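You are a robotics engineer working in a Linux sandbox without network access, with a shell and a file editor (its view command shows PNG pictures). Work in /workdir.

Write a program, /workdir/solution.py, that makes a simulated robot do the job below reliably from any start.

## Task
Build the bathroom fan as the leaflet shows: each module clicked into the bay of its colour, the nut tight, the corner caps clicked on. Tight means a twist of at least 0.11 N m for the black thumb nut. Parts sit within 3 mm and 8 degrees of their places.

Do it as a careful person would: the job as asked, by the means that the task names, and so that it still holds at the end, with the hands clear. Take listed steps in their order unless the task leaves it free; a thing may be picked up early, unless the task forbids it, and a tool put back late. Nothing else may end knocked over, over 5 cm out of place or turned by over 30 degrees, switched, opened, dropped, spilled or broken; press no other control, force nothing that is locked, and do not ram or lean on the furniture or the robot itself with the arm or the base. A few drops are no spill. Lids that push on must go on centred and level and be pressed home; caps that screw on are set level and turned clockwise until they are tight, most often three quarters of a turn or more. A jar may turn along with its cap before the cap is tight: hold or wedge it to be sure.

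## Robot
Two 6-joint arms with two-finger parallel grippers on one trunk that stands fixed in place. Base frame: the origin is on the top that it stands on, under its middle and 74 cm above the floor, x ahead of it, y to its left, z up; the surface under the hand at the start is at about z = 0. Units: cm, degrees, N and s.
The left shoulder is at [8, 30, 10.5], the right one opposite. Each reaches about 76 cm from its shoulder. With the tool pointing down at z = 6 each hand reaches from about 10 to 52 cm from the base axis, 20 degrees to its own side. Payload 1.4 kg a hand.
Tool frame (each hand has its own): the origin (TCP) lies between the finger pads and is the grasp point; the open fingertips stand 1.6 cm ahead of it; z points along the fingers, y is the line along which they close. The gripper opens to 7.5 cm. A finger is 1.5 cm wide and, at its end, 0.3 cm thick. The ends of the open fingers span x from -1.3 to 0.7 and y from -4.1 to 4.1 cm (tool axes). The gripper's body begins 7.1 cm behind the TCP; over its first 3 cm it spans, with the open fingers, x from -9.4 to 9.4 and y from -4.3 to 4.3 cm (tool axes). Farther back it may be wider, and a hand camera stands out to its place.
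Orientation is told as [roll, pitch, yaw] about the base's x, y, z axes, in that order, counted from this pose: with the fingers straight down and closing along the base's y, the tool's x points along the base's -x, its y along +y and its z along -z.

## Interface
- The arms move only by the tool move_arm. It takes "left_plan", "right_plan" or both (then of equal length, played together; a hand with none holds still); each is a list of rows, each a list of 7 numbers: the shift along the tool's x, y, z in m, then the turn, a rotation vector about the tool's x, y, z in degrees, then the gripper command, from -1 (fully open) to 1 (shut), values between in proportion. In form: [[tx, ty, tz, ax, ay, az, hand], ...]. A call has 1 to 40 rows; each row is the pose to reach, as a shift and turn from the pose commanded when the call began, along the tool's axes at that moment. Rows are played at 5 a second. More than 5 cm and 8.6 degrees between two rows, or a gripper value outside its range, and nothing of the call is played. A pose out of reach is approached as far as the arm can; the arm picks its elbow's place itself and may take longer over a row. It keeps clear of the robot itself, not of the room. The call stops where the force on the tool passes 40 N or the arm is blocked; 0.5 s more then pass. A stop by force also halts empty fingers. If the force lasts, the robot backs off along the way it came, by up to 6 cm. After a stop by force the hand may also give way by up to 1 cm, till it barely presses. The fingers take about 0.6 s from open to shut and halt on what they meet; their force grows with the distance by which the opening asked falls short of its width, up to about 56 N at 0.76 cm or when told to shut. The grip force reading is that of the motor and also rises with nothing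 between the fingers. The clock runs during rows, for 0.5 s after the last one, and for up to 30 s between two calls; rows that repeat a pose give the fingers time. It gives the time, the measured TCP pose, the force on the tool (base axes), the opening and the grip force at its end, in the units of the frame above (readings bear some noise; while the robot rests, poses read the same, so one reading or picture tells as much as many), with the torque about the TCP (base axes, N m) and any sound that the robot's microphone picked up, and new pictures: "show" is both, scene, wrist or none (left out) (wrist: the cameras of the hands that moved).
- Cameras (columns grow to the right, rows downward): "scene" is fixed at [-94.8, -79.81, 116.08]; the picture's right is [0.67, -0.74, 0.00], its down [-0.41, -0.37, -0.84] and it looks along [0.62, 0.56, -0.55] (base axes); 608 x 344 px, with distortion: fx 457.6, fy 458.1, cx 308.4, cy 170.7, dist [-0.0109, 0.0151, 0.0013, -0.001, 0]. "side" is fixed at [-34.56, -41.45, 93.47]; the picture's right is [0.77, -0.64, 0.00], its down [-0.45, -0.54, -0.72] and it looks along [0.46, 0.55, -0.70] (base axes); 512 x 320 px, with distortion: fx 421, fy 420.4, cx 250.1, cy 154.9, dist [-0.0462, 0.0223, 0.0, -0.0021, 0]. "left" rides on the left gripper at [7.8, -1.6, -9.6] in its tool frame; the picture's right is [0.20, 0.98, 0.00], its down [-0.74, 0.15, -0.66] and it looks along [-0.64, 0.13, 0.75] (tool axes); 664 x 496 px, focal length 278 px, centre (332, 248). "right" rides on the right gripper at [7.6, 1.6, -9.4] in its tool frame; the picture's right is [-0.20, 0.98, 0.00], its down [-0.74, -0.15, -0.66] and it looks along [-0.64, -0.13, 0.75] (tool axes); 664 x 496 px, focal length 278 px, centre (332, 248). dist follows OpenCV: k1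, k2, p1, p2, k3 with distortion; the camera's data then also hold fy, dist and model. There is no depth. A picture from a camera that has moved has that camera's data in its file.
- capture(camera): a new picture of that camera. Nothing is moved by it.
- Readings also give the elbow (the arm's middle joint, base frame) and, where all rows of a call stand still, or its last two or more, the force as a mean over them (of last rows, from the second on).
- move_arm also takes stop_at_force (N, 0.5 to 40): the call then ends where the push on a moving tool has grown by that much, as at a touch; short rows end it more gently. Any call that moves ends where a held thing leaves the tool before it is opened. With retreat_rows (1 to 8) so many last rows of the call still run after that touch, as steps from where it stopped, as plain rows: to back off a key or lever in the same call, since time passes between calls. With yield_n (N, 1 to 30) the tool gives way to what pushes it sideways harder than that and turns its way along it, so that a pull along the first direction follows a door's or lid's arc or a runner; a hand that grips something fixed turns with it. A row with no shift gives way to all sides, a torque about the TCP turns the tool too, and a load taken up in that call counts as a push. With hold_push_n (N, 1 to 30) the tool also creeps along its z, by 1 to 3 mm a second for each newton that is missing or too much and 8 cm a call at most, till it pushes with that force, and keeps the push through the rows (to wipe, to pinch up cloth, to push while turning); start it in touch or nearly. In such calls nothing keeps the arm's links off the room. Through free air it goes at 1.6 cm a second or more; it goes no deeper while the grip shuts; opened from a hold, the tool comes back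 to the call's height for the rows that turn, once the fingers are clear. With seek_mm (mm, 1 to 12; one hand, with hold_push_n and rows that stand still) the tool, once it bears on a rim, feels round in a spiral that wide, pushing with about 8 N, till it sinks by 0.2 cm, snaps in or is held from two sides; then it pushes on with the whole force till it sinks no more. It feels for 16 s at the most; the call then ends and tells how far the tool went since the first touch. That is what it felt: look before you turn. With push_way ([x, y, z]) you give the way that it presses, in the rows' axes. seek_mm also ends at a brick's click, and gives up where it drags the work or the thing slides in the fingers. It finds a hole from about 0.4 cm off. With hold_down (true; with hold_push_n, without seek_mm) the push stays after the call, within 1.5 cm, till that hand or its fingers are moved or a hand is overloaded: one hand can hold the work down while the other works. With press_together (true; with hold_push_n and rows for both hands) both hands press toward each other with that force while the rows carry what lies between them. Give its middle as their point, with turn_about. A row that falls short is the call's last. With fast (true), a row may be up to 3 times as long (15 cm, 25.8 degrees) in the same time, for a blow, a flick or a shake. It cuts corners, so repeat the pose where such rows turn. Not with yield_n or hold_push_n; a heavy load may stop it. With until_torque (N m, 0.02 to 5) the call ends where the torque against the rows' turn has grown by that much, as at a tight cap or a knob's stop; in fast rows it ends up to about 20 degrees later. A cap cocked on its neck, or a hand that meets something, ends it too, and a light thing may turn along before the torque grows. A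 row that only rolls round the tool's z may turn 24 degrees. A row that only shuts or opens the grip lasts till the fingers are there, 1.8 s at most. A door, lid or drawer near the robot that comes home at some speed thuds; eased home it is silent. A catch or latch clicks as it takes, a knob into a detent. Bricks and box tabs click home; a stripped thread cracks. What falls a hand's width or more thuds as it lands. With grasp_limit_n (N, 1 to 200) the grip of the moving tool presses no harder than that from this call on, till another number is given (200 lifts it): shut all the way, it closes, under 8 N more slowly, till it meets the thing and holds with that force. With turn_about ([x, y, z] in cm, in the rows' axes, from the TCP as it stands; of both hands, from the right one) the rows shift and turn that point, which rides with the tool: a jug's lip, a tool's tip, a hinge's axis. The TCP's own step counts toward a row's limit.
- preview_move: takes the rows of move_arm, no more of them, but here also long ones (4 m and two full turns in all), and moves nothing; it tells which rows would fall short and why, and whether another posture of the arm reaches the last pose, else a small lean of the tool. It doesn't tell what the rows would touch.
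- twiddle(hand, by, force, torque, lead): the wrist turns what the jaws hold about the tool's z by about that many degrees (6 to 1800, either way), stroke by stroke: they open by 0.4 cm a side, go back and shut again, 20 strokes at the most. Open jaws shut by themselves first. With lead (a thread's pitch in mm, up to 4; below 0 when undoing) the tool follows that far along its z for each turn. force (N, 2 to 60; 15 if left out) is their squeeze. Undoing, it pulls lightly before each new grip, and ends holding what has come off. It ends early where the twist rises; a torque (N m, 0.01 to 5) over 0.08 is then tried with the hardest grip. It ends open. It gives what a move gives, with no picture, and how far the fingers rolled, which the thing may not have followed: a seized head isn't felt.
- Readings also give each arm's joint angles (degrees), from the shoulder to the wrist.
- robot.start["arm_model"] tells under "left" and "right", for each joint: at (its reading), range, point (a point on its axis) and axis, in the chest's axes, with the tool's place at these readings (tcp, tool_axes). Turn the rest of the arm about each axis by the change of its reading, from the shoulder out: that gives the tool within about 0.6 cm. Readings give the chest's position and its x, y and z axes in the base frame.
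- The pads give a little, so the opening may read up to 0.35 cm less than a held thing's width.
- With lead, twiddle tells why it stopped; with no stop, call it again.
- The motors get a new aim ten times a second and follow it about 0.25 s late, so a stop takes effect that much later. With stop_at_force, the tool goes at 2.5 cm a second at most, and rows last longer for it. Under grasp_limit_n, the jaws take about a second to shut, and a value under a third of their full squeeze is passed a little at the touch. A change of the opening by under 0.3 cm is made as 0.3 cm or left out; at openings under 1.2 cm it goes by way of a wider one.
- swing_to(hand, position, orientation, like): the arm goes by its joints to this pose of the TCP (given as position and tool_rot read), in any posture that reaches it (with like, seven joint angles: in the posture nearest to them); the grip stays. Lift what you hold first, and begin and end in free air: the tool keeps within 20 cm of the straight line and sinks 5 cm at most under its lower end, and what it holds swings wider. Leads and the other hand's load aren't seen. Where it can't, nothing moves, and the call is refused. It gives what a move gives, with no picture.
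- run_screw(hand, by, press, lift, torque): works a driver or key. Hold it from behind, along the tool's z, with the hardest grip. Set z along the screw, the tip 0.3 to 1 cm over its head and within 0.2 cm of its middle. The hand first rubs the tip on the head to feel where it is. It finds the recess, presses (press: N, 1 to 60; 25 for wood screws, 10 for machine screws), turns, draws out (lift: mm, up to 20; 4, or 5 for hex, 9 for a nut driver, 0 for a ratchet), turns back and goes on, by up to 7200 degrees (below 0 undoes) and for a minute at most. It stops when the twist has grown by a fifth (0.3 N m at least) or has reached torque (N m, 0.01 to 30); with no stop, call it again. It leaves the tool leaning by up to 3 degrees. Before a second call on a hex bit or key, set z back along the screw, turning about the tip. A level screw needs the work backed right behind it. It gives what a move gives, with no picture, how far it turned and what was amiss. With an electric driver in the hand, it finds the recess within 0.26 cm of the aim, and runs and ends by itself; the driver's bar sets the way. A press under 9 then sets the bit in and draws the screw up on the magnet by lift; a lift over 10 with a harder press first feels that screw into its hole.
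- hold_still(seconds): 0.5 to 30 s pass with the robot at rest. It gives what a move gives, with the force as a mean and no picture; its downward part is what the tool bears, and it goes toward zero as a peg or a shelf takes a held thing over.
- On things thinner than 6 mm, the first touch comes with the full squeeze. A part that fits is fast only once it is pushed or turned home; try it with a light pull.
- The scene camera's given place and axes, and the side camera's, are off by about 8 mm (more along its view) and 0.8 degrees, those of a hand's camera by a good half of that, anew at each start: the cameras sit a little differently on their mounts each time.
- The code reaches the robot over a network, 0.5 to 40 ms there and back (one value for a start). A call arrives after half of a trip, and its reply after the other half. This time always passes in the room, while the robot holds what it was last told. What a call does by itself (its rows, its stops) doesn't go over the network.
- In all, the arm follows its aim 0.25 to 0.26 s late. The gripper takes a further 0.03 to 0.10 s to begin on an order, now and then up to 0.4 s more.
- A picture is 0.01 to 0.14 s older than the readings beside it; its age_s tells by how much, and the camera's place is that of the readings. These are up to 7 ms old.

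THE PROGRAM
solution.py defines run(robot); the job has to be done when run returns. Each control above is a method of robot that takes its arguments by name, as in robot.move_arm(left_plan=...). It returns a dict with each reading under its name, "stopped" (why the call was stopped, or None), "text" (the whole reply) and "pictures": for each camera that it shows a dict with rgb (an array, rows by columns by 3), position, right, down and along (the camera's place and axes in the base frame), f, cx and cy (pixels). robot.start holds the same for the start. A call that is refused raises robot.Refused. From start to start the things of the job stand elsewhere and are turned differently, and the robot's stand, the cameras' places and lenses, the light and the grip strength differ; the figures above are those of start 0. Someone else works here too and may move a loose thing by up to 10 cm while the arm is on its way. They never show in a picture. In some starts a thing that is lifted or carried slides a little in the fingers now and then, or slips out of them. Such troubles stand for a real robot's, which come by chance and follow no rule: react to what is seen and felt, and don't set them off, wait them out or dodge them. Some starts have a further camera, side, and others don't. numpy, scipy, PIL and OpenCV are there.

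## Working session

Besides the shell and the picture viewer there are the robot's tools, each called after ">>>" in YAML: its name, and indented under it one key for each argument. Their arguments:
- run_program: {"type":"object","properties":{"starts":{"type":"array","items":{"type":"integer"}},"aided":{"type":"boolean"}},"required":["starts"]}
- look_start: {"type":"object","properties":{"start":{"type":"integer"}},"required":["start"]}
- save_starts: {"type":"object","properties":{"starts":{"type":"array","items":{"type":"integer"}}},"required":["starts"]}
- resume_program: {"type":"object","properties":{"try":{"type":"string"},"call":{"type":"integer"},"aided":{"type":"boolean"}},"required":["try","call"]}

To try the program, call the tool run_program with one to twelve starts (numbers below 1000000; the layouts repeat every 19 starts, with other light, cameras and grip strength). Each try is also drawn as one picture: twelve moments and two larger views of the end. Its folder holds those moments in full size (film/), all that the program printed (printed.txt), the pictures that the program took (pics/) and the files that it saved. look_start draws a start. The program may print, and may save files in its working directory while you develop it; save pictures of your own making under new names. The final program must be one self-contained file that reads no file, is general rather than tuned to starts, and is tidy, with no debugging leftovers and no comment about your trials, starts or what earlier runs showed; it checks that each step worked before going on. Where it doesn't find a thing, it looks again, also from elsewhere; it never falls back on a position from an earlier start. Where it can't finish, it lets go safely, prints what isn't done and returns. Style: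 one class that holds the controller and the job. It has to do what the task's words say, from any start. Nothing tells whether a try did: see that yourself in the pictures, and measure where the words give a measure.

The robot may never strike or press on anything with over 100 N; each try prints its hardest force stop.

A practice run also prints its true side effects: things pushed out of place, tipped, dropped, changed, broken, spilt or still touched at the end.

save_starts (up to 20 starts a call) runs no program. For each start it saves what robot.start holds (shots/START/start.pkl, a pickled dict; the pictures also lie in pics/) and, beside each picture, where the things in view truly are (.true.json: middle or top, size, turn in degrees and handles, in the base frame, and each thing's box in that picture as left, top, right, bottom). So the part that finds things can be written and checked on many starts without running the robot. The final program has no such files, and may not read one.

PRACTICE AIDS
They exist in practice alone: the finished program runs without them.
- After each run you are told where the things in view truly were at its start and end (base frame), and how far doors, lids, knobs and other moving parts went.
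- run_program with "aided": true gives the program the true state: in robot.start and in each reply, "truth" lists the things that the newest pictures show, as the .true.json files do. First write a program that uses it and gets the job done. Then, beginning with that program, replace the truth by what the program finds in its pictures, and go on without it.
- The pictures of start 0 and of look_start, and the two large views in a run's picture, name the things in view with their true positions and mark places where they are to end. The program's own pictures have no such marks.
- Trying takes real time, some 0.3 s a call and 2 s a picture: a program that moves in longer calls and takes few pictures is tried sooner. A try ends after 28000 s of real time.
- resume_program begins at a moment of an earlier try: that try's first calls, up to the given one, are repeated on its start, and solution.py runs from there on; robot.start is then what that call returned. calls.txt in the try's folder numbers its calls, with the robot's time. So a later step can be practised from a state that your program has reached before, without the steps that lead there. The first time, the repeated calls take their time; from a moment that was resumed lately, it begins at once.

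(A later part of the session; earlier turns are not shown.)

```bash
cd /workdir; cat src/f_job.py | head -330
```

```text
    # ------------------------------------------------------------------ choosing grasps

    @staticmethod
    def grasps(kind):
        """The tool's poses in a part's own frame from which it can be gripped, their tilts and its widths."""
        shape = KINDS[kind]
        yaw, tilt = grid(np.arange(0, 360, 360 / shape.grips), np.arange(-30, 41, 5))
        height = shape.nip + 0.55 * np.cos(np.radians(tilt)) + 0.65 * np.abs(np.sin(np.radians(tilt)))
        poses = shift(z=height) @ turn("z", yaw) @ turn("y", -tilt) @ FINGERS_DOWN @ shift(z=-1.0)
        return poses, tilt, 2 * shape.radius + 2 * np.abs(poses[:, :2, 1]) @ shape.half

    def awkwardness(self, arm, poses, width, heights, part):
        """What it costs to work at these poses and so far above them; infinite where it can't be done."""
        postures = self.posture_for(arm, poses)
        leeway = np.min([self.leeway(arm, self.posture_for(arm, shift(z=z) @ poses)) for z in (0, *heights)], 0)
        cost = np.full(len(poses), np.inf)
        for opening in np.unique(width):
            ok = (leeway > 2.5) & (width == opening)
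            if ok.any():
                room = self.clearance(arm, postures[ok], opening, [part])
                own = np.minimum(room.own, self.elbow_room(arm, self.posture_for(arm, shift(z=max(heights)) @ poses[ok]), opening))
                cost[ok] = (np.maximum(9 - leeway[ok], 0) * 0.6 + np.abs(postures[ok, 5]) / 90
                            + np.maximum(0.5 - room.fingers, 0) * 12 + np.maximum(1.5 - room.body, 0) * 5
                            + np.maximum(1.3 - own, 0) * 10 + np.clip(2 - room.wary, 0, 12) * 0.7
                            + np.maximum(np.array([[0.4], [0.7]]) - [room.body, own], 0).sum(0) * 20
                            + np.where(np.min([room.fingers, room.body, own], 0) < -0.2, np.inf, 0))
        return cost

    def holds(self, arm, part):
        """The ways in which an arm can pick a part up, the best first."""
        grasps, tilts, widths = self.grasps(part.kind)
        poses = part.pose @ grasps
        costs = self.awkwardness(arm, poses, widths + 1.4, [1.5], part) + np.abs(tilts) / 6 + 0.5 * (widths - widths.min())
        eyes = (shift(z=2.0) @ poses @ arm.mount)[:, None, :3, 3]
        sight_lines = part.pose[:3, 3] + (eyes - part.pose[:3, 3]) * np.linspace(0.1, 0.9, 17)[:, None]
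        costs += np.clip(-6 * self.block_distance(self.obstacles([part]), sight_lines).min(1), 0, 9)
        if part.kind == "motor":
            costs += 2 * grasps[:, 0, 1] ** 2
        if part.kind == "toppled motor":
            costs += 25 * (0.65 + grasps[:, 0, 2])
        for pose in part.tried:
            costs += 3 * ((poses[:, :3, :3] * pose[:3, :3]).sum((1, 2)) > 2.9)
        return [Record(arm=arm, grasp=grasps[k], width=widths[k], opening=widths[k] + 1.6, goal=None, step=None, cost=costs[k])
                for k in np.argsort(costs) if np.isfinite(costs[k])]

    def carries(self, holds, part):
        """The ways in which these holds of one arm let it put a part in, the best first."""
        shape, ways = KINDS[part.kind], []
        grasps, widths = np.array([hold.grasp for hold in holds]), np.array([hold.width for hold in holds])
        for seat in self.housing.pose @ part.seat @ turn("z", np.arange(shape.folds) * 360 / shape.folds) if holds else []:
            costs = self.awkwardness(holds[0].arm, seat @ grasps, widths + 0.8, [shape.entry - shape.seat + 0.6], part)
            ways += [Record(**dict(vars(hold), goal=seat, cost=hold.cost + cost)) for hold, cost in zip(holds, costs) if np.isfinite(cost)]
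        return sorted(ways, key=lambda way: way.cost)

    @staticmethod
    def on_tip(poses):
        """The tool turned as in these poses, with the lowest corner of the shut fingers at the origin."""
        turned = shift(*np.moveaxis(-poses[..., :3, 3], -1, 0)) @ poses
        return turned @ shift(np.clip(8 * poses[..., 2, 0], -0.5, 0.5), 0, -1.55)

    def way_out(self, part):
        """The shift along the table that takes a cramped part to where it is gripped best; None if there is none."""
        steps = arc([0, 0, 0], 1.0, 24)[:, None, :3] * np.arange(0, 10.1, 0.5)[:, None]
        outline = carried(part.pose, block_corners(BLOCKS[part.kind][0]))[::2] + [0, 0, 0.1]
        room = self.block_distance(self.obstacles([part]), steps[..., None, :] + outline).min(2)
        free = np.cumprod((room > min(0.8, room[0, 0] - 0.1)) & (self.on_chart(self.margins[0], steps + part.pose[:3, 3]) > -3), 1) > 0
        best, place = Record(cost=np.inf, step=None), part.pose
        for step in steps[:, 8::4][free[:, 8::4]]:
            part.pose = shift(*step) @ place
            cost = min((way.cost for way in self.holds(self.fitters(part)[0], part)), default=np.inf) + np.linalg.norm(step) / 4
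            best = min(best, Record(cost=cost, step=step), key=lambda option: option.cost)
        part.pose = place
        return best.step

    def drags(self, part):
        """The ways in which the shut fingers, pressed on a low part's top, can draw it out of a cramped place."""
        step, ways = self.way_out(part) if KINDS[part.kind].top < 3 else None, []
        if step is None:
            return ways
        yaw, tilt, lean = grid(np.arange(0, 360, 10), np.arange(-40, 51, 5), span(30, 5))
        poses = (shift(*part.pose[:3, 3] - 0.3 * step / np.linalg.norm(step) + [0, 0, KINDS[part.kind].top])
                 @ self.on_tip(turn("z", yaw) @ turn("x", lean) @ turn("y", -tilt) @ FINGERS_DOWN))
        for arm in self.arms:
            costs = np.hypot(tilt, lean) / 12
            for share in (0, 0.25, 0.5, 1):
                ok = np.isfinite(costs)
                costs[ok] += self.awkwardness(arm, shift(*share * step) @ poses[ok], np.zeros(ok.sum()), [1.5], part) / (1 + 3 * share)
            ways += [Record(arm=arm, grasp=np.linalg.solve(part.pose, poses[k]), opening=0, step=step, cost=costs[k])
                     for k in np.argsort(costs)[:20] if np.isfinite(costs[k])]
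        return ways

    def fitters(self, part):
        """The arms that reach a part's seat, the handier one first."""
        seat = (self.housing.pose @ part.seat)[:3, 3]
        return [arm for k, arm in enumerate(self.arms_near(seat)) if k == 0 or np.linalg.norm(seat[:2] - arm.base[:2, 3]) < 54]

    def ways(self, part):
        """The ways to put a part in, to put it aside to a better place or to drag it there, the best first."""
        def in_order(ways):
            return sorted(ways, key=lambda way: way.cost + 3 * (way.arm is not self.worker))

        ways = []
        for arm in self.arms:
            holds = self.holds(arm, part)
            if any(arm is fitter for fitter in self.fitters(part)):
                ways += self.carries(holds, part)[:8]
            ways += [Record(**dict(vars(hold), cost=hold.cost + 10 + 10 * part.moves)) for hold in holds[:5]]
        yield from in_order(way for way in ways if way.cost < 22)
        yield from in_order(self.drags(part))
        yield from in_order(way for way in ways if way.cost >= 22)

    def above(self, arm, pose, height):
        """The pose raised by so much, and tilted forward if the arm can't get there otherwise."""
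        sideways = turn("z", self.bearing(arm, (pose @ shift(*np.negative(TOOL)))[:3, 3]))[:3, 1]
        options = np.array([twisted(shift(z=height) @ pose, np.r_[0, 0, 0, -tilt * sideways]) for tilt in range(0, 60, 2)])
        leeways = self.leeway(arm, self.posture_for(arm, options))
        if leeways.max() < -3:
            raise self.Setback("a pose is out of reach")
        return options[np.argmax(np.minimum(leeways, 2.5))]

    # ------------------------------------------------------------------ picking up

    def sight_load(self, view, doubt):
        """Fits the held part's shape; "doubt" tells along and about the tool's axes how far it may have moved."""
        axes = np.kron(np.eye(2), view.tool[:3, :3]) * doubt
        return self.match(view, view.load.part, view.tool @ view.load.pose, axes @ axes.T) or Record(quality=0, count=0)

    def read_lettering(self, view):
        """Edge samples on the held part's lettering, which tell it from any background."""
        shape, pose = KINDS[view.load.part.kind], view.tool @ view.load.pose
        points = np.stack(grid(*[span(max(half - 0.2, 0), 0.06) for half in shape.half], [shape.top]), 1)
        points = points[self.unhidden(view.camera[:3, 3], carried(pose, points), self.screens(view, view.load.part), 0.2)]
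        if len(points) < 2:
            return view.load.lettering
        shade = self.sample(view.image, self.pixels(view, carried(pose, points + 0.04 * np.r_[np.eye(2, 3), -np.eye(2, 3)][:, None]))).sum(2)
        angle = np.arctan2(shade[0] - shade[2], shade[3] - shade[1])
        edges = np.c_[points, np.cos(angle), np.sin(angle), 0 * angle, 1 + 0 * angle]
        offsets, contrast = self.edge_offsets(view, *self.projected(view, edges, pose), edges[:, 6], 1.5)
        edges = edges[(np.abs(offsets) < 0.3) & (contrast > max(0.5 * contrast.max(), 25))]
        return edges[::1 + len(edges) // 50]

    def follow_part(self, arm, reply, part, slack):
        """Measures the part anew in a reply's picture, and tells whether it is seen there."""
        fit = self.sight_part(self.view_of(arm, reply), part, slack)
        if fit:
            self.place_part(part, fit)
        return fit is not None

    def approach(self, part, way):
        """Brings the hand over a part and measures the part from there; gives False if the arm can't get there."""
        arm, place, pose = way.arm, part.pose, part.pose @ way.grasp
        self.engage(arm)
        self.reset_opening(arm, way.opening)
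        hover = self.above(arm, pose, self.headroom(part))
        reply = self.travel(arm, self.posture_for(arm, hover), then=[self.posture_for(arm, pose)], look=True)
        if reply is None:
            return False
        if not any(self.follow_part(arm, reply, part, slack + self.vagueness(arm)) for slack in (0.4, 1.2)):
            self.lose(part, part.pose)
            part.tried.append(pose)
            raise self.Setback(f"the {part.kind} part isn't where it was")
        if np.any(np.abs(twist_between(place, part.pose)) > [1.3, 1.3, 9, 9, 9, 20]):
            raise self.Setback(f"the {part.kind} part has moved")
        part.tried.append(pose)
        self.glide(arm, self.above(arm, part.pose @ way.grasp, 2.5))
        return True

    def pick(self, part, way):
        """Picks up the part that the hand hovers over."""
        arm = way.arm
        self.glide(arm, shift(z=1.2) @ part.pose @ way.grasp)
        for _ in range(3):
            self.follow_part(arm, self.glide(arm, part.pose @ way.grasp, rocks=8, look=True), part, 0.3)
            miss = np.linalg.solve(part.pose @ way.grasp, self.tool(arm))[:3, 3]
            if (np.abs(miss) < [0.15, 0.25, 0.15]).all():
                break
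        held = np.linalg.solve(self.tool(arm), part.pose)
        held[:3, 3] -= [0, (held @ [0, 0, KINDS[part.kind].nip + 0.5, 1])[1], 0]
        self.grip(arm, Record(part=part, pose=held, width=way.width - 0.1, lettering=np.zeros((0, 7))))
        view = self.watch_load(arm, self.glide(arm, self.above(arm, self.tool(arm), 3.0), look=True),
                               [0.06, 0.08, 0.06, 0.7, 0.7, 2.5])
        arm.load.lettering = self.read_lettering(view)

    def grip(self, arm, load):
        """Shuts the fingers on a part, and opens them again if they meet anything else."""
        self.set_opening(arm, 0)
        if abs(arm.width - load.width) > 0.3:
            self.set_opening(arm, max(arm.width, load.width) + 1.4)
            self.lose(load.part, load.part.pose)
            raise self.Setback(f"the fingers didn't get hold of the {load.part.kind} part")
        arm.load, load.part.pose, load.part.sighting = load, None, None

    def watch_load(self, arm, reply, doubt=(0.03, 0.01, 0.03, 0.1, 0.3, 0.4)):
        """Makes sure that the part is in the fingers, follows it if it has slid there, and gives the view."""
        load, view = arm.load, self.view_of(arm, reply)
        if abs(arm.width - load.width) > 0.35:
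            raise self.Setback(f"the {load.part.kind} part isn't held as it should be")
        pitch = 3.0 if load.part.kind in ("motor", "grille") or len(load.lettering) else 0.8
        spin = 6.0 if KINDS[load.part.kind].radius else 1.0
        near, far = self.sight_load(view, doubt), self.sight_load(view, [0.25, 0.06, 0.3, 0.8, pitch, spin])
        fit = far if far.quality > 0.7 and far.count > 1.45 * near.count else near
        if fit.quality > 0.55:
            load.pose = np.linalg.solve(view.tool, fit.pose)
        return view

    def carry(self, arm, goal, height):
        """Brings the held part to so far above a pose; gives False if the arm can't get there."""
        at_goal = goal @ np.linalg.inv(arm.load.pose)
        reply = self.travel(arm, self.posture_for(arm, self.above(arm, at_goal, height)), look=True)
        if reply is not None:
            self.watch_load(arm, reply)
        return reply is not None

    def release(self, arm):
        """Opens the fingers while they still bear lightly on the held part, and lifts the hand off it."""
        load, part = arm.load, arm.load.part
        self.push(arm, self.tool(arm), 2, rocks=0)
        part.pose, arm.load = self.housing.pose @ part.seat if part.fitted else self.tool(arm) @ load.pose, None
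        self.set_opening(arm, load.width + 1.0)
        self.glide(arm, self.above(arm, self.tool(arm), self.headroom(part)))

    def free_spots(self, part, arms):
        """Places on the table with room for a part, those that these arms reach best first."""
        points = np.dstack([CHART, 0 * self.table])[::3, ::3].reshape(-1, 3)
        size = np.hypot(*np.vstack([block_corners(block) for block in BLOCKS[part.kind]])[:, :2].T).max()
        room = np.minimum(self.on_chart(self.margins[0], points), self.block_distance(self.obstacles([part]), points)) - size
        cost = np.maximum(6 - room, 0) * 2 + sum((np.linalg.norm(points - arm.base[:3, 3], axis=1) - 29) ** 2 / 20 for arm in arms)
        return [shift(*points[k]) for k in np.argsort(cost) if room[k] > 1.5]

    def put_aside(self, arm):
        """Sets the held part down on a free spot; the toppled motor, if need be, only steep enough to right itself, or flat."""
        load, slants, stances = arm.load, np.zeros(1), np.eye(4)
        if load.part.kind == "toppled motor":
            slants = np.array([0, 12, 24, 34, 90])
            stances = shift(z=2.06 * np.sin(np.radians(slants))) @ turn("y", slants) @ np.linalg.inv(ON_ITS_SIDE)
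        spots = self.free_spots(load.part, [arm, self.fitters(load.part)[0]])[:80:2 * len(slants)]
        poses = (np.reshape(spots, (-1, 1, 1, 4, 4)) @ turn("z", np.arange(0, 360, 20)[:, None]) @ stances).reshape(-1, 4, 4)
        costs = self.awkwardness(arm, poses @ np.linalg.inv(load.pose), np.full(len(poses), load.width + 1), [2.5], load.part)
        costs += np.resize(slants, len(costs)) / 3
        for k in np.argsort(costs + np.arange(len(poses)) / 100)[:30:3]:
            if np.isfinite(costs[k]) and self.carry(arm, poses[k], 2.5):
                self.glide(arm, shift(z=0.4) @ poses[k] @ np.linalg.inv(load.pose))
                self.bear(arm, poses[k], -0.1, 4)
                self.release(arm)
                load.part.moves += 1
                return
        raise self.Stuck(f"there is no room to set the {load.part.kind} part down")

    def drag(self, part, way):
        """Draws the part that the hand hovers over along the table."""
        arm = way.arm
        self.follow_part(arm, self.glide(arm, shift(z=1.2) @ part.pose @ way.grasp, rocks=8, look=True), part, 0.3)
        touch = part.pose @ way.grasp
        self.glide(arm, shift(z=0.4) @ touch, rocks=6)
        self.push(arm, touch, 4)
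        touch[2, 3] = self.tool(arm)[2, 3]
        for share in np.linspace(0, 1, 7)[1:]:
            self.push(arm, shift(*share * way.step) @ touch, 4, rocks=0)
        self.glide(arm, self.above(arm, self.tool(arm), 4.0))
        self.lose(part, shift(*way.step) @ part.pose)

    def fetch(self, part):
        """Picks a part up so that it can be put in, and gives the way; None if something else had to be done first."""
        for way in self.ways(part):
            if not way.arm.known:
                return self.learn_arm(way.arm)
            if self.approach(part, way):
                if way.step is not None:
                    return self.drag(part, way)
                self.pick(part, way)
                if way.goal is not None:
                    return way
                self.put_aside(way.arm)
                return self.lose(part, part.pose) if part.kind == "toppled motor" else None
        self.lose(part, part.pose)
        raise self.Setback(f"no arm can get the {part.kind} part to its place")

    @staticmethod
    def headroom(part):
        """How far the fingers have to rise from a part to be clear of it."""
        return max(4.0, max(block[-1] for block in BLOCKS[part.kind.split()[-1]]) - KINDS[part.kind].nip + 0.6)

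    # ------------------------------------------------------------------ putting in

    def push(self, arm, pose, force, rocks=6, circle=0.0, swivel=0.0, stride=0.35):
        """Bears straight down with about that force on what stops the tool at that pose.

        Meanwhile the tool rocks for so many rows, goes round in widening circles and swivels.
        """
        posture = self.posture_for(arm, pose)
        if self.leeway(arm, posture) < -3:
            raise self.Setback("a pose is out of reach")
        point = (pose @ arm.load.pose)[:3, 3] if arm.load else pose[:3, 3] + 1.5 * pose[:3, 2]
        jacobian = self.jacobian(arm, posture, point)
        forces = force + min(force, FRICTION) * (STIFFNESS > 20)
        goal = posture + arm.trim - np.degrees(np.degrees(jacobian[2]) / 100 * forces / STIFFNESS)
        quiver, inverse = 0.6 * self.quiver(arm, posture, point), np.linalg.pinv(jacobian, rcond=1e-4)
        rows = [row + quiver * (-1) ** k * bool(rocks) for k, row in enumerate(self.in_rows(arm, [arm.command, goal], stride))]
        for k in range(rocks):
            radius, angle = circle * min(1, 0.3 + 1.2 * k / rocks), 2 * np.pi * k / 11
            twist = [radius * np.cos(angle), radius * np.sin(angle), 0, 0, 0, swivel * np.sin(k)]
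            rows.append(goal + (quiver * (-1) ** k + inverse @ twist) * min(1, (rocks - k) / 6))
        return self.play(arm, self.within_limits(arm, np.array(rows + [goal])))

    def bear(self, arm, goal, height, force, **motion):
        """Pushes the held part down on what stops it so high over its goal, and tells how high it is then."""
        if self.push(arm, goal @ shift(z=height) @ np.linalg.inv(arm.load.pose), force, **motion)["halted"]:
            raise self.Setback("the hand was stopped")
        return np.linalg.solve(goal, self.tool(arm) @ arm.load.pose)[2, 3]

    def misfit(self, arm, trouble):
        """A setback after which the arm has to view the housing anew."""
        arm.known, arm.sights = False, 0
        return self.Setback(trouble)

    def aim(self, view, seat):
        """A seat's pose as this view shows it."""
        mark = self.mark()
        fit = self.match(view, mark, mark.pose, self.doubt_about_mark(view) + np.diag([0.1, 0.1, 0.03, 0.2, 0.2, 0.6]) ** 2)
        if fit and fit.share > 0.2 and fit.quality < 0.3:
            raise self.misfit(view.arm, "the housing isn't where it was")
        return (fit.pose if fit and fit.quality > 0.5 else mark.pose) @ np.linalg.solve(mark.seat, seat)

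    def line_up(self, arm, seat, height):
        """Holds the part so high over its seat, and gives the seat's pose as it is seen from there."""
        target = self.housing.pose @ seat
        for attempt in range(5):
            lift = height + (1.0 if attempt == 0 else 0)
            reply = self.glide(arm, target @ shift(z=lift) @ np.linalg.inv(arm.load.pose), rocks=10, look=True)
            target = self.aim(self.watch_load(arm, reply), seat)
```

```bash
cd /workdir; cat src/f_job.py | tail -n +331
```

```text
            miss = np.linalg.solve(target, self.tool(arm) @ arm.load.pose)
            if attempt and np.hypot(*miss[:2, 3]) < 0.09:
                break
        return target

    def feel_rim(self, arm, target, rim):
        """Touches the rim beside an opening, and so learns what a picture can't tell: how far off the part hangs."""
        load, beside = arm.load, target @ shift(0.5, 0.5)
        self.glide(arm, beside @ shift(z=rim + 0.5) @ np.linalg.inv(load.pose), rocks=6)
        error = rim - 0.05 - self.bear(arm, beside, rim - 0.35, 2)
        ray = load.pose[:3, 3] - arm.mount[:3, 3]
        load.pose = shift(*ray * np.clip(error, -0.5, 0.5) / (ray @ load.pose[:3, 2])) @ load.pose
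        self.glide(arm, shift(z=0.8) @ self.tool(arm))

    def work_in(self, arm, target):
        """Lowers the held part on its opening and stirs it till it sinks in; tells how high it is left."""
        shape = KINDS[arm.load.part.kind]
        rim = shape.entry - shape.seat
        height = self.bear(arm, target, rim - 0.35, 2)
        if height > rim + 1:
            raise self.misfit(arm, f"the {arm.load.part.kind} part meets something above its opening")
        for share in (0.5, 1.0):
            if height > rim - min(0.55, 0.6 * rim):
                height = self.bear(arm, target, rim - 0.2, 3.5, rocks=34, circle=share * shape.stir, swivel=(0.5 + share) * shape.swivel)
        last = rim - 0.3
        while last > height > 0.1:
            last, height = height - 0.1, self.bear(arm, target, max(height - 0.7, 0), 3.5, rocks=8, swivel=shape.swivel / 3)
        return height

    def press_top(self, arm, part):
        """Presses along the middle of a part with the lowest edge of the shut fingers till it clicks."""
        shape, left = KINDS[part.kind], part.left
        self.set_opening(arm, 0)
        for offset in np.outer([0, 0.3, -0.3], shape.half * (np.array(shape.half) == max(shape.half))):
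            on_top = shift(*(left.place @ [*offset, shape.top + 0.1, 1])[:3]) @ self.on_tip(left.grasp)
            self.glide(arm, shift(z=1.0) @ on_top)
            self.glide(arm, shift(z=0.4) @ on_top, rocks=10)
            for force in (4, 12, 19, 25, 30):
                if not self.clicked:
                    self.push(arm, on_top, force)
            if self.clicked:
                break
        self.glide(arm, self.above(arm, on_top, 3.0))

    def take_back(self, arm, part):
        """Grips a part again that was let go of at its seat."""
        self.set_opening(arm, part.left.load.width + 1.2)
        self.glide(arm, part.left.grasp, rocks=8)
        part.fitted = False
        self.grip(arm, part.left.load)

    def put_in(self, arm, part):
        """Takes the held part to its seat, works it in, presses it home and lets go of it."""
        shape, load = KINDS[part.kind], arm.load
        rim = shape.entry - shape.seat
        if not self.carry(arm, self.housing.pose @ part.seat, rim + 3):
            raise self.Setback("no clear way leads to the housing")
        if rim < 0.8:
            self.feel_rim(arm, self.housing.pose @ part.seat, rim)
        for x, y, yaw in carried(turn("z", 45 * (len(part.tried) - 1)), NUDGES) * shape.nudge:
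            target = self.line_up(arm, part.seat @ shift(x, y) @ turn("z", yaw), rim + 0.35)
            height, grasp = self.work_in(arm, target), self.tool(arm)
            if height < 0.6 * rim:
                target[:2, 3] = (target + grasp @ load.pose)[:2, 3] / 2
                for force in (9, 14, 19, 24):
                    if shape.clicks and not self.clicked:
                        self.push(arm, target @ np.linalg.inv(load.pose), force, rocks=8)
                height = height if shape.clicks else self.bear(arm, target, 0, 8)
            if self.clicked or height < min(0.4, 0.4 * rim):
                break
        else:
            raise self.misfit(arm, f"the {part.kind} part doesn't go in")
        part.fitted, part.left = True, Record(place=target, grasp=grasp, load=load)
        self.release(arm)

    # ------------------------------------------------------------------ the nut

    def stroke(self, arm, nut):
        """The longest run of the tool's poses, clockwise, in which the arm can grip the nut and turn it."""
        poses, tilts, widths = self.grasps("nut")
        costs = self.awkwardness(arm, nut.pose @ shift(z=-0.3) @ poses, widths + 1.0, [0.6], nut)
        runs = []
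        for tilt in np.unique(tilts):
            ring, fine = np.tile(poses[tilts == tilt], (2, 1, 1))[::-1], np.tile(costs[tilts == tilt] < 5, 2)[::-1]
            for first in range(len(ring) // 2):
                count = int(np.cumprod(fine[first:first + 14]).sum())
                runs.append((count - abs(tilt) / 4, ring[first:first + count]))
        return max(runs, key=lambda run: run[0] * (len(run[1]) > 2))[1]

    def tighten(self, arm, nut):
        """Turns the nut down stroke by stroke, reading the twist every 10 degrees, till that has grown by enough."""
        self.learn_arm(arm)
        stroke, twists = self.stroke(arm, nut), self.twists
        if len(stroke) < 3:
            raise self.Stuck("the hand has no room to turn the nut")
        width, needed = 2 * KINDS["nut"].radius, (KINDS["nut"].seat - NUT_HOME) / NUT_PITCH * 36
        self.reset_opening(arm, width + 1.0)
        if not self.travel(arm, self.posture_for(arm, self.above(arm, nut.pose @ stroke[0], 2.5))):
            raise self.Setback("no clear way leads to the nut")
        while len(twists) < 1.6 * needed:
            reply = self.glide(arm, nut.pose @ stroke[0], rocks=8, look=True)
            place = self.aim(self.view_of(arm, reply), nut.seat)
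            self.glide(arm, place @ stroke[0], rocks=6)
            self.set_opening(arm, 0)
            if abs(arm.width - width + 0.1) > 0.35:
                raise self.Stuck("the nut is no longer on the shaft")
            for angle in np.arange(10, 15 * len(stroke) - 14, 10):
                nut.seat[2, 3] = max(nut.seat[2, 3] - NUT_PITCH / 36, NUT_HOME)
                reply = self.push(arm, place @ turn("z", -angle) @ stroke[0], 3, rocks=0, stride=2.0)
                twists.append(reply[arm.name + "_ft_torque"][2])
                tight = len(twists) > 10 and np.mean(twists[-2:]) > np.median(twists) + NUT_TORQUE
                if tight:
                    break
            self.push(arm, self.tool(arm), 0, rocks=0)
            self.set_opening(arm, width + 1.0)
            nut.pose = self.housing.pose @ nut.seat
            if tight:
                self.glide(arm, self.above(arm, self.tool(arm), 4.0))
                if len(twists) < 0.8 * needed:
                    raise self.Setback("the nut binds before it is down")
                return
            back = [place @ turn("z", -step) @ stroke[0] for step in np.arange(angle, 0, -10)]
            self.play(arm, self.in_rows(arm, [arm.command, *self.posture_for(arm, np.array(back))]))
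        raise self.Stuck("the nut doesn't get tight")

    # ------------------------------------------------------------------ the job

    def recover(self, arm):
        """Brings a hand up into free air, and puts aside what it still holds."""
        load = arm.load
        if load and (self.clicked or load.part.fitted):
            load.part.fitted = True
            self.release(arm)
        elif load and arm.width < load.width - 0.6:
            self.lose(load.part, self.tool(arm))
            arm.load = None
        elif not load and arm.grip == 1 and arm.width > 0.5:
            self.set_opening(arm, arm.width + 1.0)
        self.make_room(arm, [arm.width])
        if arm.load:
            load.width = arm.width
            self.put_aside(arm)
            self.lose(load.part, load.part.pose)

    def persist(self, step, *arguments):
        """Repeats a step till it tells that it has worked, and recovers from each setback on the way."""
        for attempt in range(16):
            try:
                if attempt:
                    self.recover(self.worker)
                if step(*arguments):
                    return
            except (self.Setback, self.robot.Refused) as setback:
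                print("Setback:", setback)
        raise self.Stuck("there were too many setbacks")

    def get_bearings(self):
        """Charts the table, finds the housing and the parts, and learns the errors of the arm at work."""
        pictures, views = self.robot.start["pictures"], []
        fixed = [name for name in ("scene", "side") if name in pictures]
        if not self.surveys:
            views = [self.fixed_view(pictures[name]) for name in fixed]
            for view in views + [self.view_of(arm, self.robot.start) for arm in self.arms]:
                self.chart(view)
        for arm in self.arms:
            self.tuck(arm)
        for name in fixed:
            views.append(self.fixed_view(self.robot.capture(camera=name)["pictures"][name]))
            self.chart(views[-1])
        self.find_housing(views)
        self.learn_arm(self.worker)
        self.locate(self.parts, 40)
        return True

    def fit(self, part):
        """Finds a part, fetches it and makes it fast; gives False if something else had to be done first."""
        if not part.fitted:
            self.clicked = False
            self.insist_on(part)
            way = self.fetch(part)
            if way is None:
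                return False
            part.seat = upright(np.linalg.solve(self.housing.pose, way.goal))
            self.put_in(way.arm, part)
        if part.kind == "nut":
            self.tighten(self.worker, part)
        if KINDS[part.kind].clicks and not self.clicked:
            self.press_top(self.worker, part)
            if not self.clicked:
                self.take_back(self.worker, part)
                raise self.Setback(f"the {part.kind} part doesn't click")
        return True

    def set_down(self, arm):
        """Lowers what a hand holds on whatever lies under it, and lets go of it."""
        for _ in range(40 if arm.load else 0):
            height = self.tool(arm)[2, 3]
            self.push(arm, shift(z=-0.8) @ self.tool(arm), 0, rocks=0)
            if self.tool(arm)[2, 3] > height - 0.3:
                return self.release(arm)

    def build(self):
        """Does the job as far as it can be done, leaves the hands empty and clear, and reports."""
        steps = list(self.parts)
        try:
            self.persist(self.get_bearings)
            while steps:
                self.persist(self.fit, steps[0])
                del steps[0]
        except self.Stuck as trouble:
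            print("Stopped:", trouble)
        for step in (self.recover, self.set_down, self.tuck):
            try:
                step(self.worker)
            except (self.Stuck, self.Setback, self.robot.Refused) as trouble:
                print("While withdrawing:", trouble)
        print("Not done: " + ", ".join(part.kind for part in steps) if steps else "The fan is built.")
```

```bash
cd /workdir; cat src/b_arm.py
```

```text
    # ------------------------------------------------------------------ the arms' geometry

    def describe_arm(self, name, number):
        start = self.robot.start
        model, chest = start["arm_model"][name], np.array(start["chest position"])
        side = 1 if name == "left" else -1
        signs = np.array([-side, 1, 1, 1, side, side])
        limits = (np.delete(model["range"], 2, 0) - np.array([0, 0, 0, 0, 90, 0])[:, None]) * signs[:, None]
        arm = Record(name=name, side=side, limits=np.sort(limits, 1), grip=-1.0, load=None,
                     base=shift(*(chest + [*model["point"][0][:2], 0]).round(1)), trim=np.zeros(6),
                     unknowns=slice(3 + number * len(ARM_DOUBT), 3 + (number + 1) * len(ARM_DOUBT)),
                     fingers=[], table_tint=None, known=False, sights=0, adrift=True)
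        picture = start["pictures"][name]
        arm.mount = np.linalg.inv(self.read_pose(arm, start)) @ self.stated_camera(picture)
        self.take_readings(arm, start)
        arm.command = arm.home = arm.parked = arm.posture
        arm.lookouts = self.lookouts(arm)
        return arm

    @staticmethod
    def stated_camera(picture):
        pose = shift(*picture["position"])
        axes = np.transpose([picture["right"], picture["down"], picture["along"]])
        pose[:3, :3] = Rotation.from_matrix(axes).as_matrix()
        return pose

    @staticmethod
    def read_pose(arm, reply):
        roll, pitch, yaw = reply[arm.name + "_tool_rot"]
        return (shift(*reply[arm.name + "_position"]) @ turn("z", yaw) @ turn("y", pitch) @ turn("x", roll)
                @ FINGERS_DOWN)

    def take_readings(self, arm, reply):
        arm.posture = self.joints_for(np.linalg.inv(arm.base) @ self.read_pose(arm, reply))
        arm.width = reply[arm.name + "_width"]
        arm.stance = dict(position=reply[arm.name + "_position"], orientation=reply[arm.name + "_tool_rot"],
                          like=reply[arm.name + "_joint angles"])
        for sound in re.findall("snap|click|pop", reply["text"].partition("heard:")[2]):
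            self.clicked = sound != "pop"

    @staticmethod
    def chain(base, angles):
        """The frames of the six joints and of the tool."""
        a = np.moveaxis(angles, -1, 0)
        frames = [base @ turn("z", a[0])]
        for step in (shift(x=2.0) @ turn("y", a[1]), shift(z=UPPER_ARM) @ turn("y", a[2]),
                     shift(FOREARM[0], 0, FOREARM[1]) @ turn("y", a[3] - 180),
                     shift(z=-WRIST) @ turn("x", a[4]), turn("z", a[5]), FINGERS_DOWN @ shift(*TOOL)):
            frames.append(frames[-1] @ step)
        return frames

    @staticmethod
    def joints_for(pose):
        """The joint angles for tool poses told from the arm's base; NaN beyond its reach."""
        wrist = pose[..., :3, 3] - pose[..., :3, :3] @ TOOL
        bearing = np.degrees(np.arctan2(wrist[..., 1], wrist[..., 0]))
        rest = turn("z", -bearing) @ pose @ FINGERS_DOWN
        pitch = np.arctan2(rest[..., 0, 2], rest[..., 2, 2])
        out = np.hypot(wrist[..., 0], wrist[..., 1]) - 2.0 + WRIST * np.sin(pitch)
        up = wrist[..., 2] + WRIST * np.cos(pitch)
        forearm = np.hypot(*FOREARM)
        cosine = (out ** 2 + up ** 2 - UPPER_ARM ** 2 - forearm ** 2) / (2 * UPPER_ARM * forearm)
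        bend = np.arccos(np.where(np.abs(cosine) < 1, cosine, np.nan))
        shoulder = np.arctan2(out, up) - np.arctan2(forearm * np.sin(bend), UPPER_ARM + forearm * cosine)
        elbow = bend + np.arctan2(-FOREARM[0], FOREARM[1])
        others = [shoulder, elbow, pitch + np.pi - shoulder - elbow, np.arcsin(np.clip(-rest[..., 1, 2], -1, 1)),
                  np.arctan2(rest[..., 1, 0], rest[..., 1, 1])]
        return np.stack([bearing, *np.degrees(others)], -1)

    @staticmethod
    def levers(posture):
        """How far the weight hangs out from shoulder, elbow and wrist, counted from a middling posture."""
        shoulder, elbow, wrist = np.moveaxis(np.radians(np.cumsum(posture[..., 1:4], -1)), -1, 0)
        hand, forearm = np.sin(wrist), np.sin(elbow - 0.24) - 1
        return np.stack([np.sin(shoulder) + 0.7 * forearm + 0.2 * hand, forearm + 0.3 * hand, hand], -1)

    def true_base(self, arm):
        return twisted(arm.base, np.r_[self.estimate[arm.unknowns][:5], 0])

    def joint_errors(self, arm, posture):
        known = self.estimate[arm.unknowns]
        errors = np.zeros_like(posture) + known[5:11]
        errors[..., 1:4] += known[11:14] * self.levers(posture)
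        return errors

    def frames(self, arm, posture):
        """Where the joints and the tool truly are at these readings."""
        return self.chain(self.true_base(arm), posture + self.joint_errors(arm, posture))

    def tool(self, arm, posture=None):
        return self.frames(arm, arm.posture if posture is None else posture)[-1]

    def true_mount(self, arm):
        return twisted(arm.mount, self.estimate[arm.unknowns][14:])

    def posture_for(self, arm, pose):
        angles = self.joints_for(np.linalg.inv(self.true_base(arm)) @ pose)
        return angles - self.joint_errors(arm, angles - self.joint_errors(arm, angles))

    @staticmethod
    def leeway(arm, posture):
        """The least angle by which a joint stays off its end."""
        spare = np.minimum(posture - arm.limits[:, 0], arm.limits[:, 1] - posture).min(-1)
        return np.nan_to_num(spare, nan=-90.0)

    def jacobian(self, arm, posture, point):
        frames = self.frames(arm, posture)[:6]
        axes = [frame[:3, k] for frame, k in zip(frames, (2, 1, 1, 1, 0, 2))]
        return hinge_twists(axes, np.array([frame[:3, 3] for frame in frames]), point)

    def bearing(self, arm, point):
        return np.degrees(np.arctan2(point[1] - arm.base[1, 3], point[0] - arm.base[0, 3]))

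    def other(self, arm):
        return self.arms[self.arms[0] is arm]

    # ------------------------------------------------------------------ moving

    def play(self, arm, postures, look=False):
        """Sends the arm through the postures, one a row, and gives the last reply."""
        postures = np.vstack([self.in_rows(arm, leg, 4.8) for leg in zip([arm.command, *postures], postures)])
        while len(postures):
            rows = np.linalg.inv(self.chain(arm.base, arm.command)[-1]) @ self.chain(arm.base, postures[:40])[-1]
            spins = Rotation.from_matrix(rows[:, :3, :3]).as_rotvec(degrees=True)
            count = max(1, int(np.cumprod(np.linalg.norm(spins, axis=1) < 100).sum()))
            plan = np.c_[rows[:, :3, 3] / 100, spins, np.full(len(rows), arm.grip)][:count]
            last = count == len(postures)
            reply = self.robot.move_arm(**{arm.name + "_plan": plan.tolist()},
                                        show="wrist" if look and last else "none")
            self.take_readings(arm, reply)
            arm.command, postures = postures[count - 1], postures[count:]
            reply["halted"] = bool(reply["stopped"]) or "out of reach" in reply["text"]
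            if reply["halted"]:
                self.realign(arm)
                break
        return reply

    def realign(self, arm):
        """Makes the commanded pose known again, as the pose that the arm is in."""
        arm.command, arm.adrift = arm.posture, False
        try:
            self.take_readings(arm, self.robot.swing_to(hand=arm.name, **arm.stance))
        except self.robot.Refused:
            arm.adrift = True

    def in_rows(self, arm, path, stride=4.0):
        """The path through these postures cut into rows of at most that stride (one, or one for each leg)."""
        path = np.array(path)
        poses = self.chain(arm.base, path)[-1]
        far = np.linalg.norm(np.diff(poses[:, :3, 3], axis=0), axis=1)
        spin = np.degrees(Rotation.from_matrix(poses[1:, :3, :3] @ np.swapaxes(poses[:-1, :3, :3], 1, 2)).magnitude())
        swing = np.abs(np.diff(path, axis=0)).max(1)
        time = np.r_[0, np.cumsum(np.max([far, spin * 0.58, swing * 0.45], 0) / stride + 1e-6)]
        marks = np.linspace(0, time[-1], int(np.ceil(time[-1])) + 1)[1:]
        return list(np.stack([np.interp(marks, time, joint) for joint in path.T], 1))

    def straight(self, arm, start, end):
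        """Postures along the straight line between two postures' tool poses."""
        first = self.tool(arm, start)
        twist = twist_between(first, self.tool(arm, end))
        path = self.posture_for(arm, np.array([twisted(first, twist * k) for k in np.linspace(0, 1, 9)]))
        path = np.where(np.isnan(path), np.linspace(start, end, 9), path)
        return self.within_limits(arm, path)

    @staticmethod
    def within_limits(arm, postures):
        return np.clip(postures, arm.limits[:, 0] + 2.2, arm.limits[:, 1] - 2.2)

    def quiver(self, arm, posture, point):
        """A small rocking about a point that stirs every joint, and so frees it of its friction."""
        jacobian = self.jacobian(arm, posture, point)
        options = np.array([(1, *signs) for signs in itertools.product((1, -1), repeat=5)]) * [.8, 1, 1, 1, 1, 1]
        best = options[np.argmin(np.linalg.norm(options @ jacobian[:3].T, axis=1))]
        return best - np.linalg.pinv(jacobian[:3]) @ jacobian[:3] @ best

    def glide(self, arm, pose, stride=1.5, rocks=0, look=False):
        """Takes the tool straight to a pose; with rocks, it dies down there so that friction leaves no error."""
        goal = self.posture_for(arm, pose)
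        if self.leeway(arm, goal) < -3:
            raise self.Setback("a pose is out of reach")
        goal = self.within_limits(arm, goal + arm.trim)
        rows = self.in_rows(arm, [arm.command, *self.straight(arm, arm.command, goal)], stride)
        quiver = self.quiver(arm, goal, pose[:3, 3] + pose[:3, 2])
        rows += [goal + quiver * 1.4 * (1 - k / rocks) * (-1) ** k for k in range(rocks)] + [goal]
        reply = self.play(arm, self.within_limits(arm, np.array(rows)), look)
        if rocks and not reply["halted"]:
            lag = goal - arm.posture
            if np.abs(lag).max() < 1.2:
                arm.trim += 0.5 * (lag - arm.trim)
        return reply

    def set_opening(self, arm, width):
        arm.grip = float(np.clip(1 - 2 * width / FULL_OPENING, -1, 1))
        return self.play(arm, [arm.command] * 2)

    # ------------------------------------------------------------------ keeping clear

    def obstacles(self, without=()):
        """Rows of (x, y, heading, half x, half y, radius, top) for all that is known to stand on the table."""
        rows = MAST + [(*self.true_base(arm)[:2, 3], 0, *size) for arm in self.arms for size in (BASE_PLATE, (0, 0, 3.8, 5))]
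        for thing in self.parts + [self.housing]:
            if thing.pose is not None and not any(thing is other for other in without):
                for x, y, *size, top in BLOCKS[thing.kind]:
                    centre = thing.pose @ [x, y, top, 1]
                    rows.append((*centre[:2], heading(thing.pose), *size, centre[2]))
        return np.array(rows)

    @staticmethod
    def block_distance(blocks, points):
        x, y, angle, half_x, half_y, radius, top = blocks.T.astype(np.float32)
        points = points.astype(np.float32)
        dx, dy = points[..., :1] - x, points[..., 1:2] - y
        cos, sin = np.cos(np.radians(angle)), np.sin(np.radians(angle))
        u, v = np.abs(dx * cos + dy * sin) - half_x, np.abs(dy * cos - dx * sin) - half_y
        beside = np.hypot(np.maximum(u, 0), np.maximum(v, 0)) + np.minimum(np.maximum(u, v), 0) - radius
        above = points[..., 2:] - top
        outside = np.hypot(np.maximum(beside, 0), np.maximum(above, 0))
        return (outside + np.minimum(np.maximum(beside, above), 0)).min(-1)

    @staticmethod
    def balls_on(frames, balls):
        """Where balls are that ride on these frames."""
        return np.concatenate([carried(frames[int(ball[0])], ball[None, 1:4]) for ball in balls], -2)

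    @staticmethod
    def ball_distance(centres, sizes, points):
        return (np.linalg.norm(points[..., None, :] - centres[..., None, :, :], axis=-1) - sizes).min(-1)

    @staticmethod
    def hand_balls(arm, width):
        """Balls that cover the fingers and then the rest of the hand; the camera's is the last."""
        finger = FINGER_BALLS + [0, width / 2, 0, 0]
        return np.vstack([finger, finger * [1, -1, 1, 1], HAND_BALLS, np.r_[arm.mount[:3, 3] - 1.1 * arm.mount[:3, 2], CAMERA_SIZE]])

    def elbow_room(self, arm, postures, width):
        """For each posture, how far it is from where the robot would hold the arm back from itself."""
        partner, hand = self.other(arm), self.hand_balls(arm, width)
        frames, partner_frames = self.chain(arm.base, postures), self.chain(partner.base, partner.parked)
        centres = np.concatenate([carried(frames[-1], hand[:, :3]), self.balls_on(frames, LINK_BALLS[5:])], 1)
        sizes = np.r_[hand[:, 3] - np.r_[[0] * 2 * len(FINGER_BALLS), [0.4] * len(HAND_BALLS), 1.5], LINK_BALLS[5:, 4] - 0.2]
        standing = np.vstack(
            [FOOT_BALLS, np.c_[self.balls_on(partner_frames, ROOT_BALLS), ROOT_BALLS[:, 4]],
             np.c_[self.balls_on(partner_frames, LINK_BALLS[4:]), LINK_BALLS[4:, 4] + 2],
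             np.c_[carried(partner_frames[-1], np.array([[-4.4, 0, -11], [-1, 0, -3.5], [7, 0, -10]])), [8.5, 8.5, 6.5]]]
            + [BASE_BALLS + np.r_[each.base[:3, 3], 0] for each in self.arms])
        room = self.ball_distance(standing[:, :3], standing[:, 3], centres) - sizes
        own = self.ball_distance(self.balls_on(frames, ROOT_BALLS), ROOT_BALLS[:, 4], centres) - sizes
        return np.minimum(room.min(1), np.delete(own, len(hand), 1).min(1))

    @staticmethod
    def load_points(kind):
        """Points on the outside of a held part."""
        points = np.vstack([block_corners(block) for block in BLOCKS[kind]])
        if kind == "grille":
            return np.vstack([points, np.stack(grid(span(8, 1.2), span(8, 1.2), [0.0]), 1)])
        return points[::3] if len(points) > 8 else points

    def clearance(self, arm, postures, width, without=(), load=None):
        """For each posture, the room that the fingers have, the rest of the arm, and all of it with its load.

        "wary" is the room left if the unexplored parts of the table were sheer walls.
        """
        frames, on_tool = self.frames(arm, postures), self.hand_balls(arm, width)
        held = np.zeros((0, 3)) if load is None else carried(load.pose, self.load_points(load.part.kind))
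        centres = np.concatenate([carried(frames[-1], np.vstack([held, on_tool[:, :3]])), self.balls_on(frames, LINK_BALLS)], 1)
        sizes = np.r_[np.zeros(len(held)), on_tool[:, 3], LINK_BALLS[:, 4]]
        sheer, sloped = self.unexplored_distance(centres)
        room = np.minimum(self.block_distance(self.obstacles(without), centres), sloped)
        if self.housing.pose is not None:
            in_well = WELL - np.linalg.norm(centres[..., :2] - self.housing.pose[:2, 3], axis=-1)
            inside = (in_well > 0) & (centres[..., 2] < PLATE + 1)
            room[inside] = np.hypot(in_well, np.maximum(centres[..., 2] - PLATE, 0))[inside]
        body = len(held) + 2 * len(FINGER_BALLS)
        off_all, own = np.minimum(room, centres[..., 2]) - sizes, self.elbow_room(arm, postures, width)
        return Record(fingers=(room - sizes)[:, len(held):body].min(1), body=off_all[:, body:].min(1), own=own,
                      all=np.minimum(off_all.min(1), own + 0.3), wary=(sheer - sizes).min(1))

    def in_plane(self, arm, out, up, least_tilt):
        """Shoulder, elbow and wrist angles for a TCP so far out and up, the hand tilted forward as need be."""
        tilts = np.asarray(least_tilt)[..., None] + np.arange(0, 75, 3)
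        postures = self.joints_for(shift(np.asarray(out)[..., None], 0, np.asarray(up)[..., None] - arm.base[2, 3])
                                   @ turn("y", -tilts) @ FINGERS_DOWN)
        postures[np.abs(postures[..., 0]) > 1] = np.nan
        first = np.argmax(self.leeway(arm, postures) > 5, -1)
        return np.take_along_axis(postures, first[..., None, None], -2)[..., 0, 1:4]

    def raised(self, arm, posture, height, reach):
        """A posture like that one with the hand at least so high and at most so far out."""
        out, _, up = self.chain(shift(z=arm.base[2, 3]), posture * [0, 1, 1, 1, 0, 0])[-1][:3, 3]
        bends = self.in_plane(arm, min(out, reach), max(up, height), (180 - posture[1:4].sum()) / 2)
        result = np.r_[posture[0], bends, posture[4:]]
        return result if self.leeway(arm, result) > 0 else posture

    def route(self, arm, goal):
        """The clearest of the short ways to a posture, in fine steps, and the room at each step."""
        start, best = arm.command, None
        width = max(arm.width, FULL_OPENING * (1 - arm.grip) / 2)
        without = [arm.load.part] if arm.load else []
        ways = [[]]
        for reach, height in itertools.product((99, 36, 26, 19), (8, 12, 16, 21, 27, 34)):
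            first, last = (self.raised(arm, end, height, reach) for end in (start, goal))
            if reach == 99:
                ways.append([first, last])
            else:
                ways.append([self.raised(arm, start, height, 99), first, last, self.raised(arm, goal, height, 99)])
        for vias in ways:
            corners = [start, *vias, goal]
            path = np.vstack([np.linspace(a, b, 2 + int(np.abs(b - a).max() / 1.8))
                              for a, b in zip(corners, corners[1:])])
            room = self.clearance(arm, path, width, without, arm.load)
            gone = np.r_[0, np.cumsum(np.abs(np.diff(path, axis=0)).max(1))]
            cost = gone[-1]
            for have, weight in ((room.all, 500), (room.wary, 12)):
                wanted = np.minimum(2.0, np.minimum(have[0] + 0.12 * gone, have[-1] + 0.12 * (gone[-1] - gone)))
                cost += weight * np.max(wanted - have)
            safe = room.all.min() > min(0.5, room.all[0] - 0.25, room.all[-1] - 0.25)
            if safe and (best is None or cost < best.cost):
                best = Record(cost=cost, path=path, room=room.all)
                if cost < gone[-1] + 20:
                    break
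        return best

    def allowed(self, arm, postures):
        """Whether the robot's own check lets the arm through these postures."""
        postures = np.array(postures)[np.unique(np.linspace(0, len(postures) - 1, 40).round().astype(int))]
        rows = np.linalg.inv(self.chain(arm.base, arm.command)[-1]) @ self.chain(arm.base, postures)[-1]
        spins = Rotation.from_matrix(rows[:, :3, :3]).as_rotvec(degrees=True)
        for last, spin in zip(spins, spins[1:]):
            if np.linalg.norm(spin - last) > 200:
                spin *= 1 - 360 / np.linalg.norm(spin)
        plan = np.c_[rows[:, :3, 3] / 100, spins, np.full(len(rows), arm.grip)]
        try:
            return "fall short" not in self.robot.preview_move(**{arm.name + "_plan": plan.tolist()})["text"]
        except self.robot.Refused:
            return True

    def travel(self, arm, goal, then=(), look=False):
        """Goes to a posture if a clear way leads there and on through the postures "then"; else gives None."""
        if arm.adrift:
            self.realign(arm)
        goal = self.within_limits(arm, goal)
        way = self.route(arm, goal)
        if way is None:
            return None
        rows = self.in_rows(arm, way.path, np.clip(0.6 + 0.8 * way.room[1:], 1.4, 4.0)) + [goal] * (3 if look else 1)
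        if not self.allowed(arm, rows + list(then)):
            return None
        reply = self.play(arm, rows, look)
        if reply["halted"]:
            raise self.Setback("the arm was stopped on its way")
        return reply

    def make_room(self, arm, widths):
        """Lifts the hand if it is close to anything at one of these openings."""
        if min(self.clearance(arm, arm.posture[None], width, load=arm.load).all[0] for width in widths) < 1.5:
            self.glide(arm, self.above(arm, self.tool(arm), 4.0))

    def reset_opening(self, arm, width):
        """Changes the opening of an empty hand in free air."""
        if abs(arm.width - width) > 0.3:
            self.make_room(arm, np.linspace(arm.width, width, 4))
            self.set_opening(arm, width)

    def tuck(self, arm):
        """Draws an arm up and in, and as far to its own side as the table is known to be clear."""
        postures = np.array([np.r_[arm.home[0] + arm.side * aside, self.in_plane(arm, out, 31.0, 0.0), 0, 0]
                             for aside, out in ((90, 20.0), (60, 23.0), (45, 20.0), (30, 19.0), (15, 19.0), (0, 23.0))])
        clear = self.clearance(arm, postures, FULL_OPENING).wary > 2
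        for posture in np.vstack([postures[clear], postures[-1:]]):
            if np.abs(posture - arm.command).max() < 1 or self.travel(arm, posture):
                break
        arm.parked = arm.command

    def engage(self, arm):
        """Makes room for an arm's work."""
        self.tuck(self.other(arm))
        self.worker = arm
```

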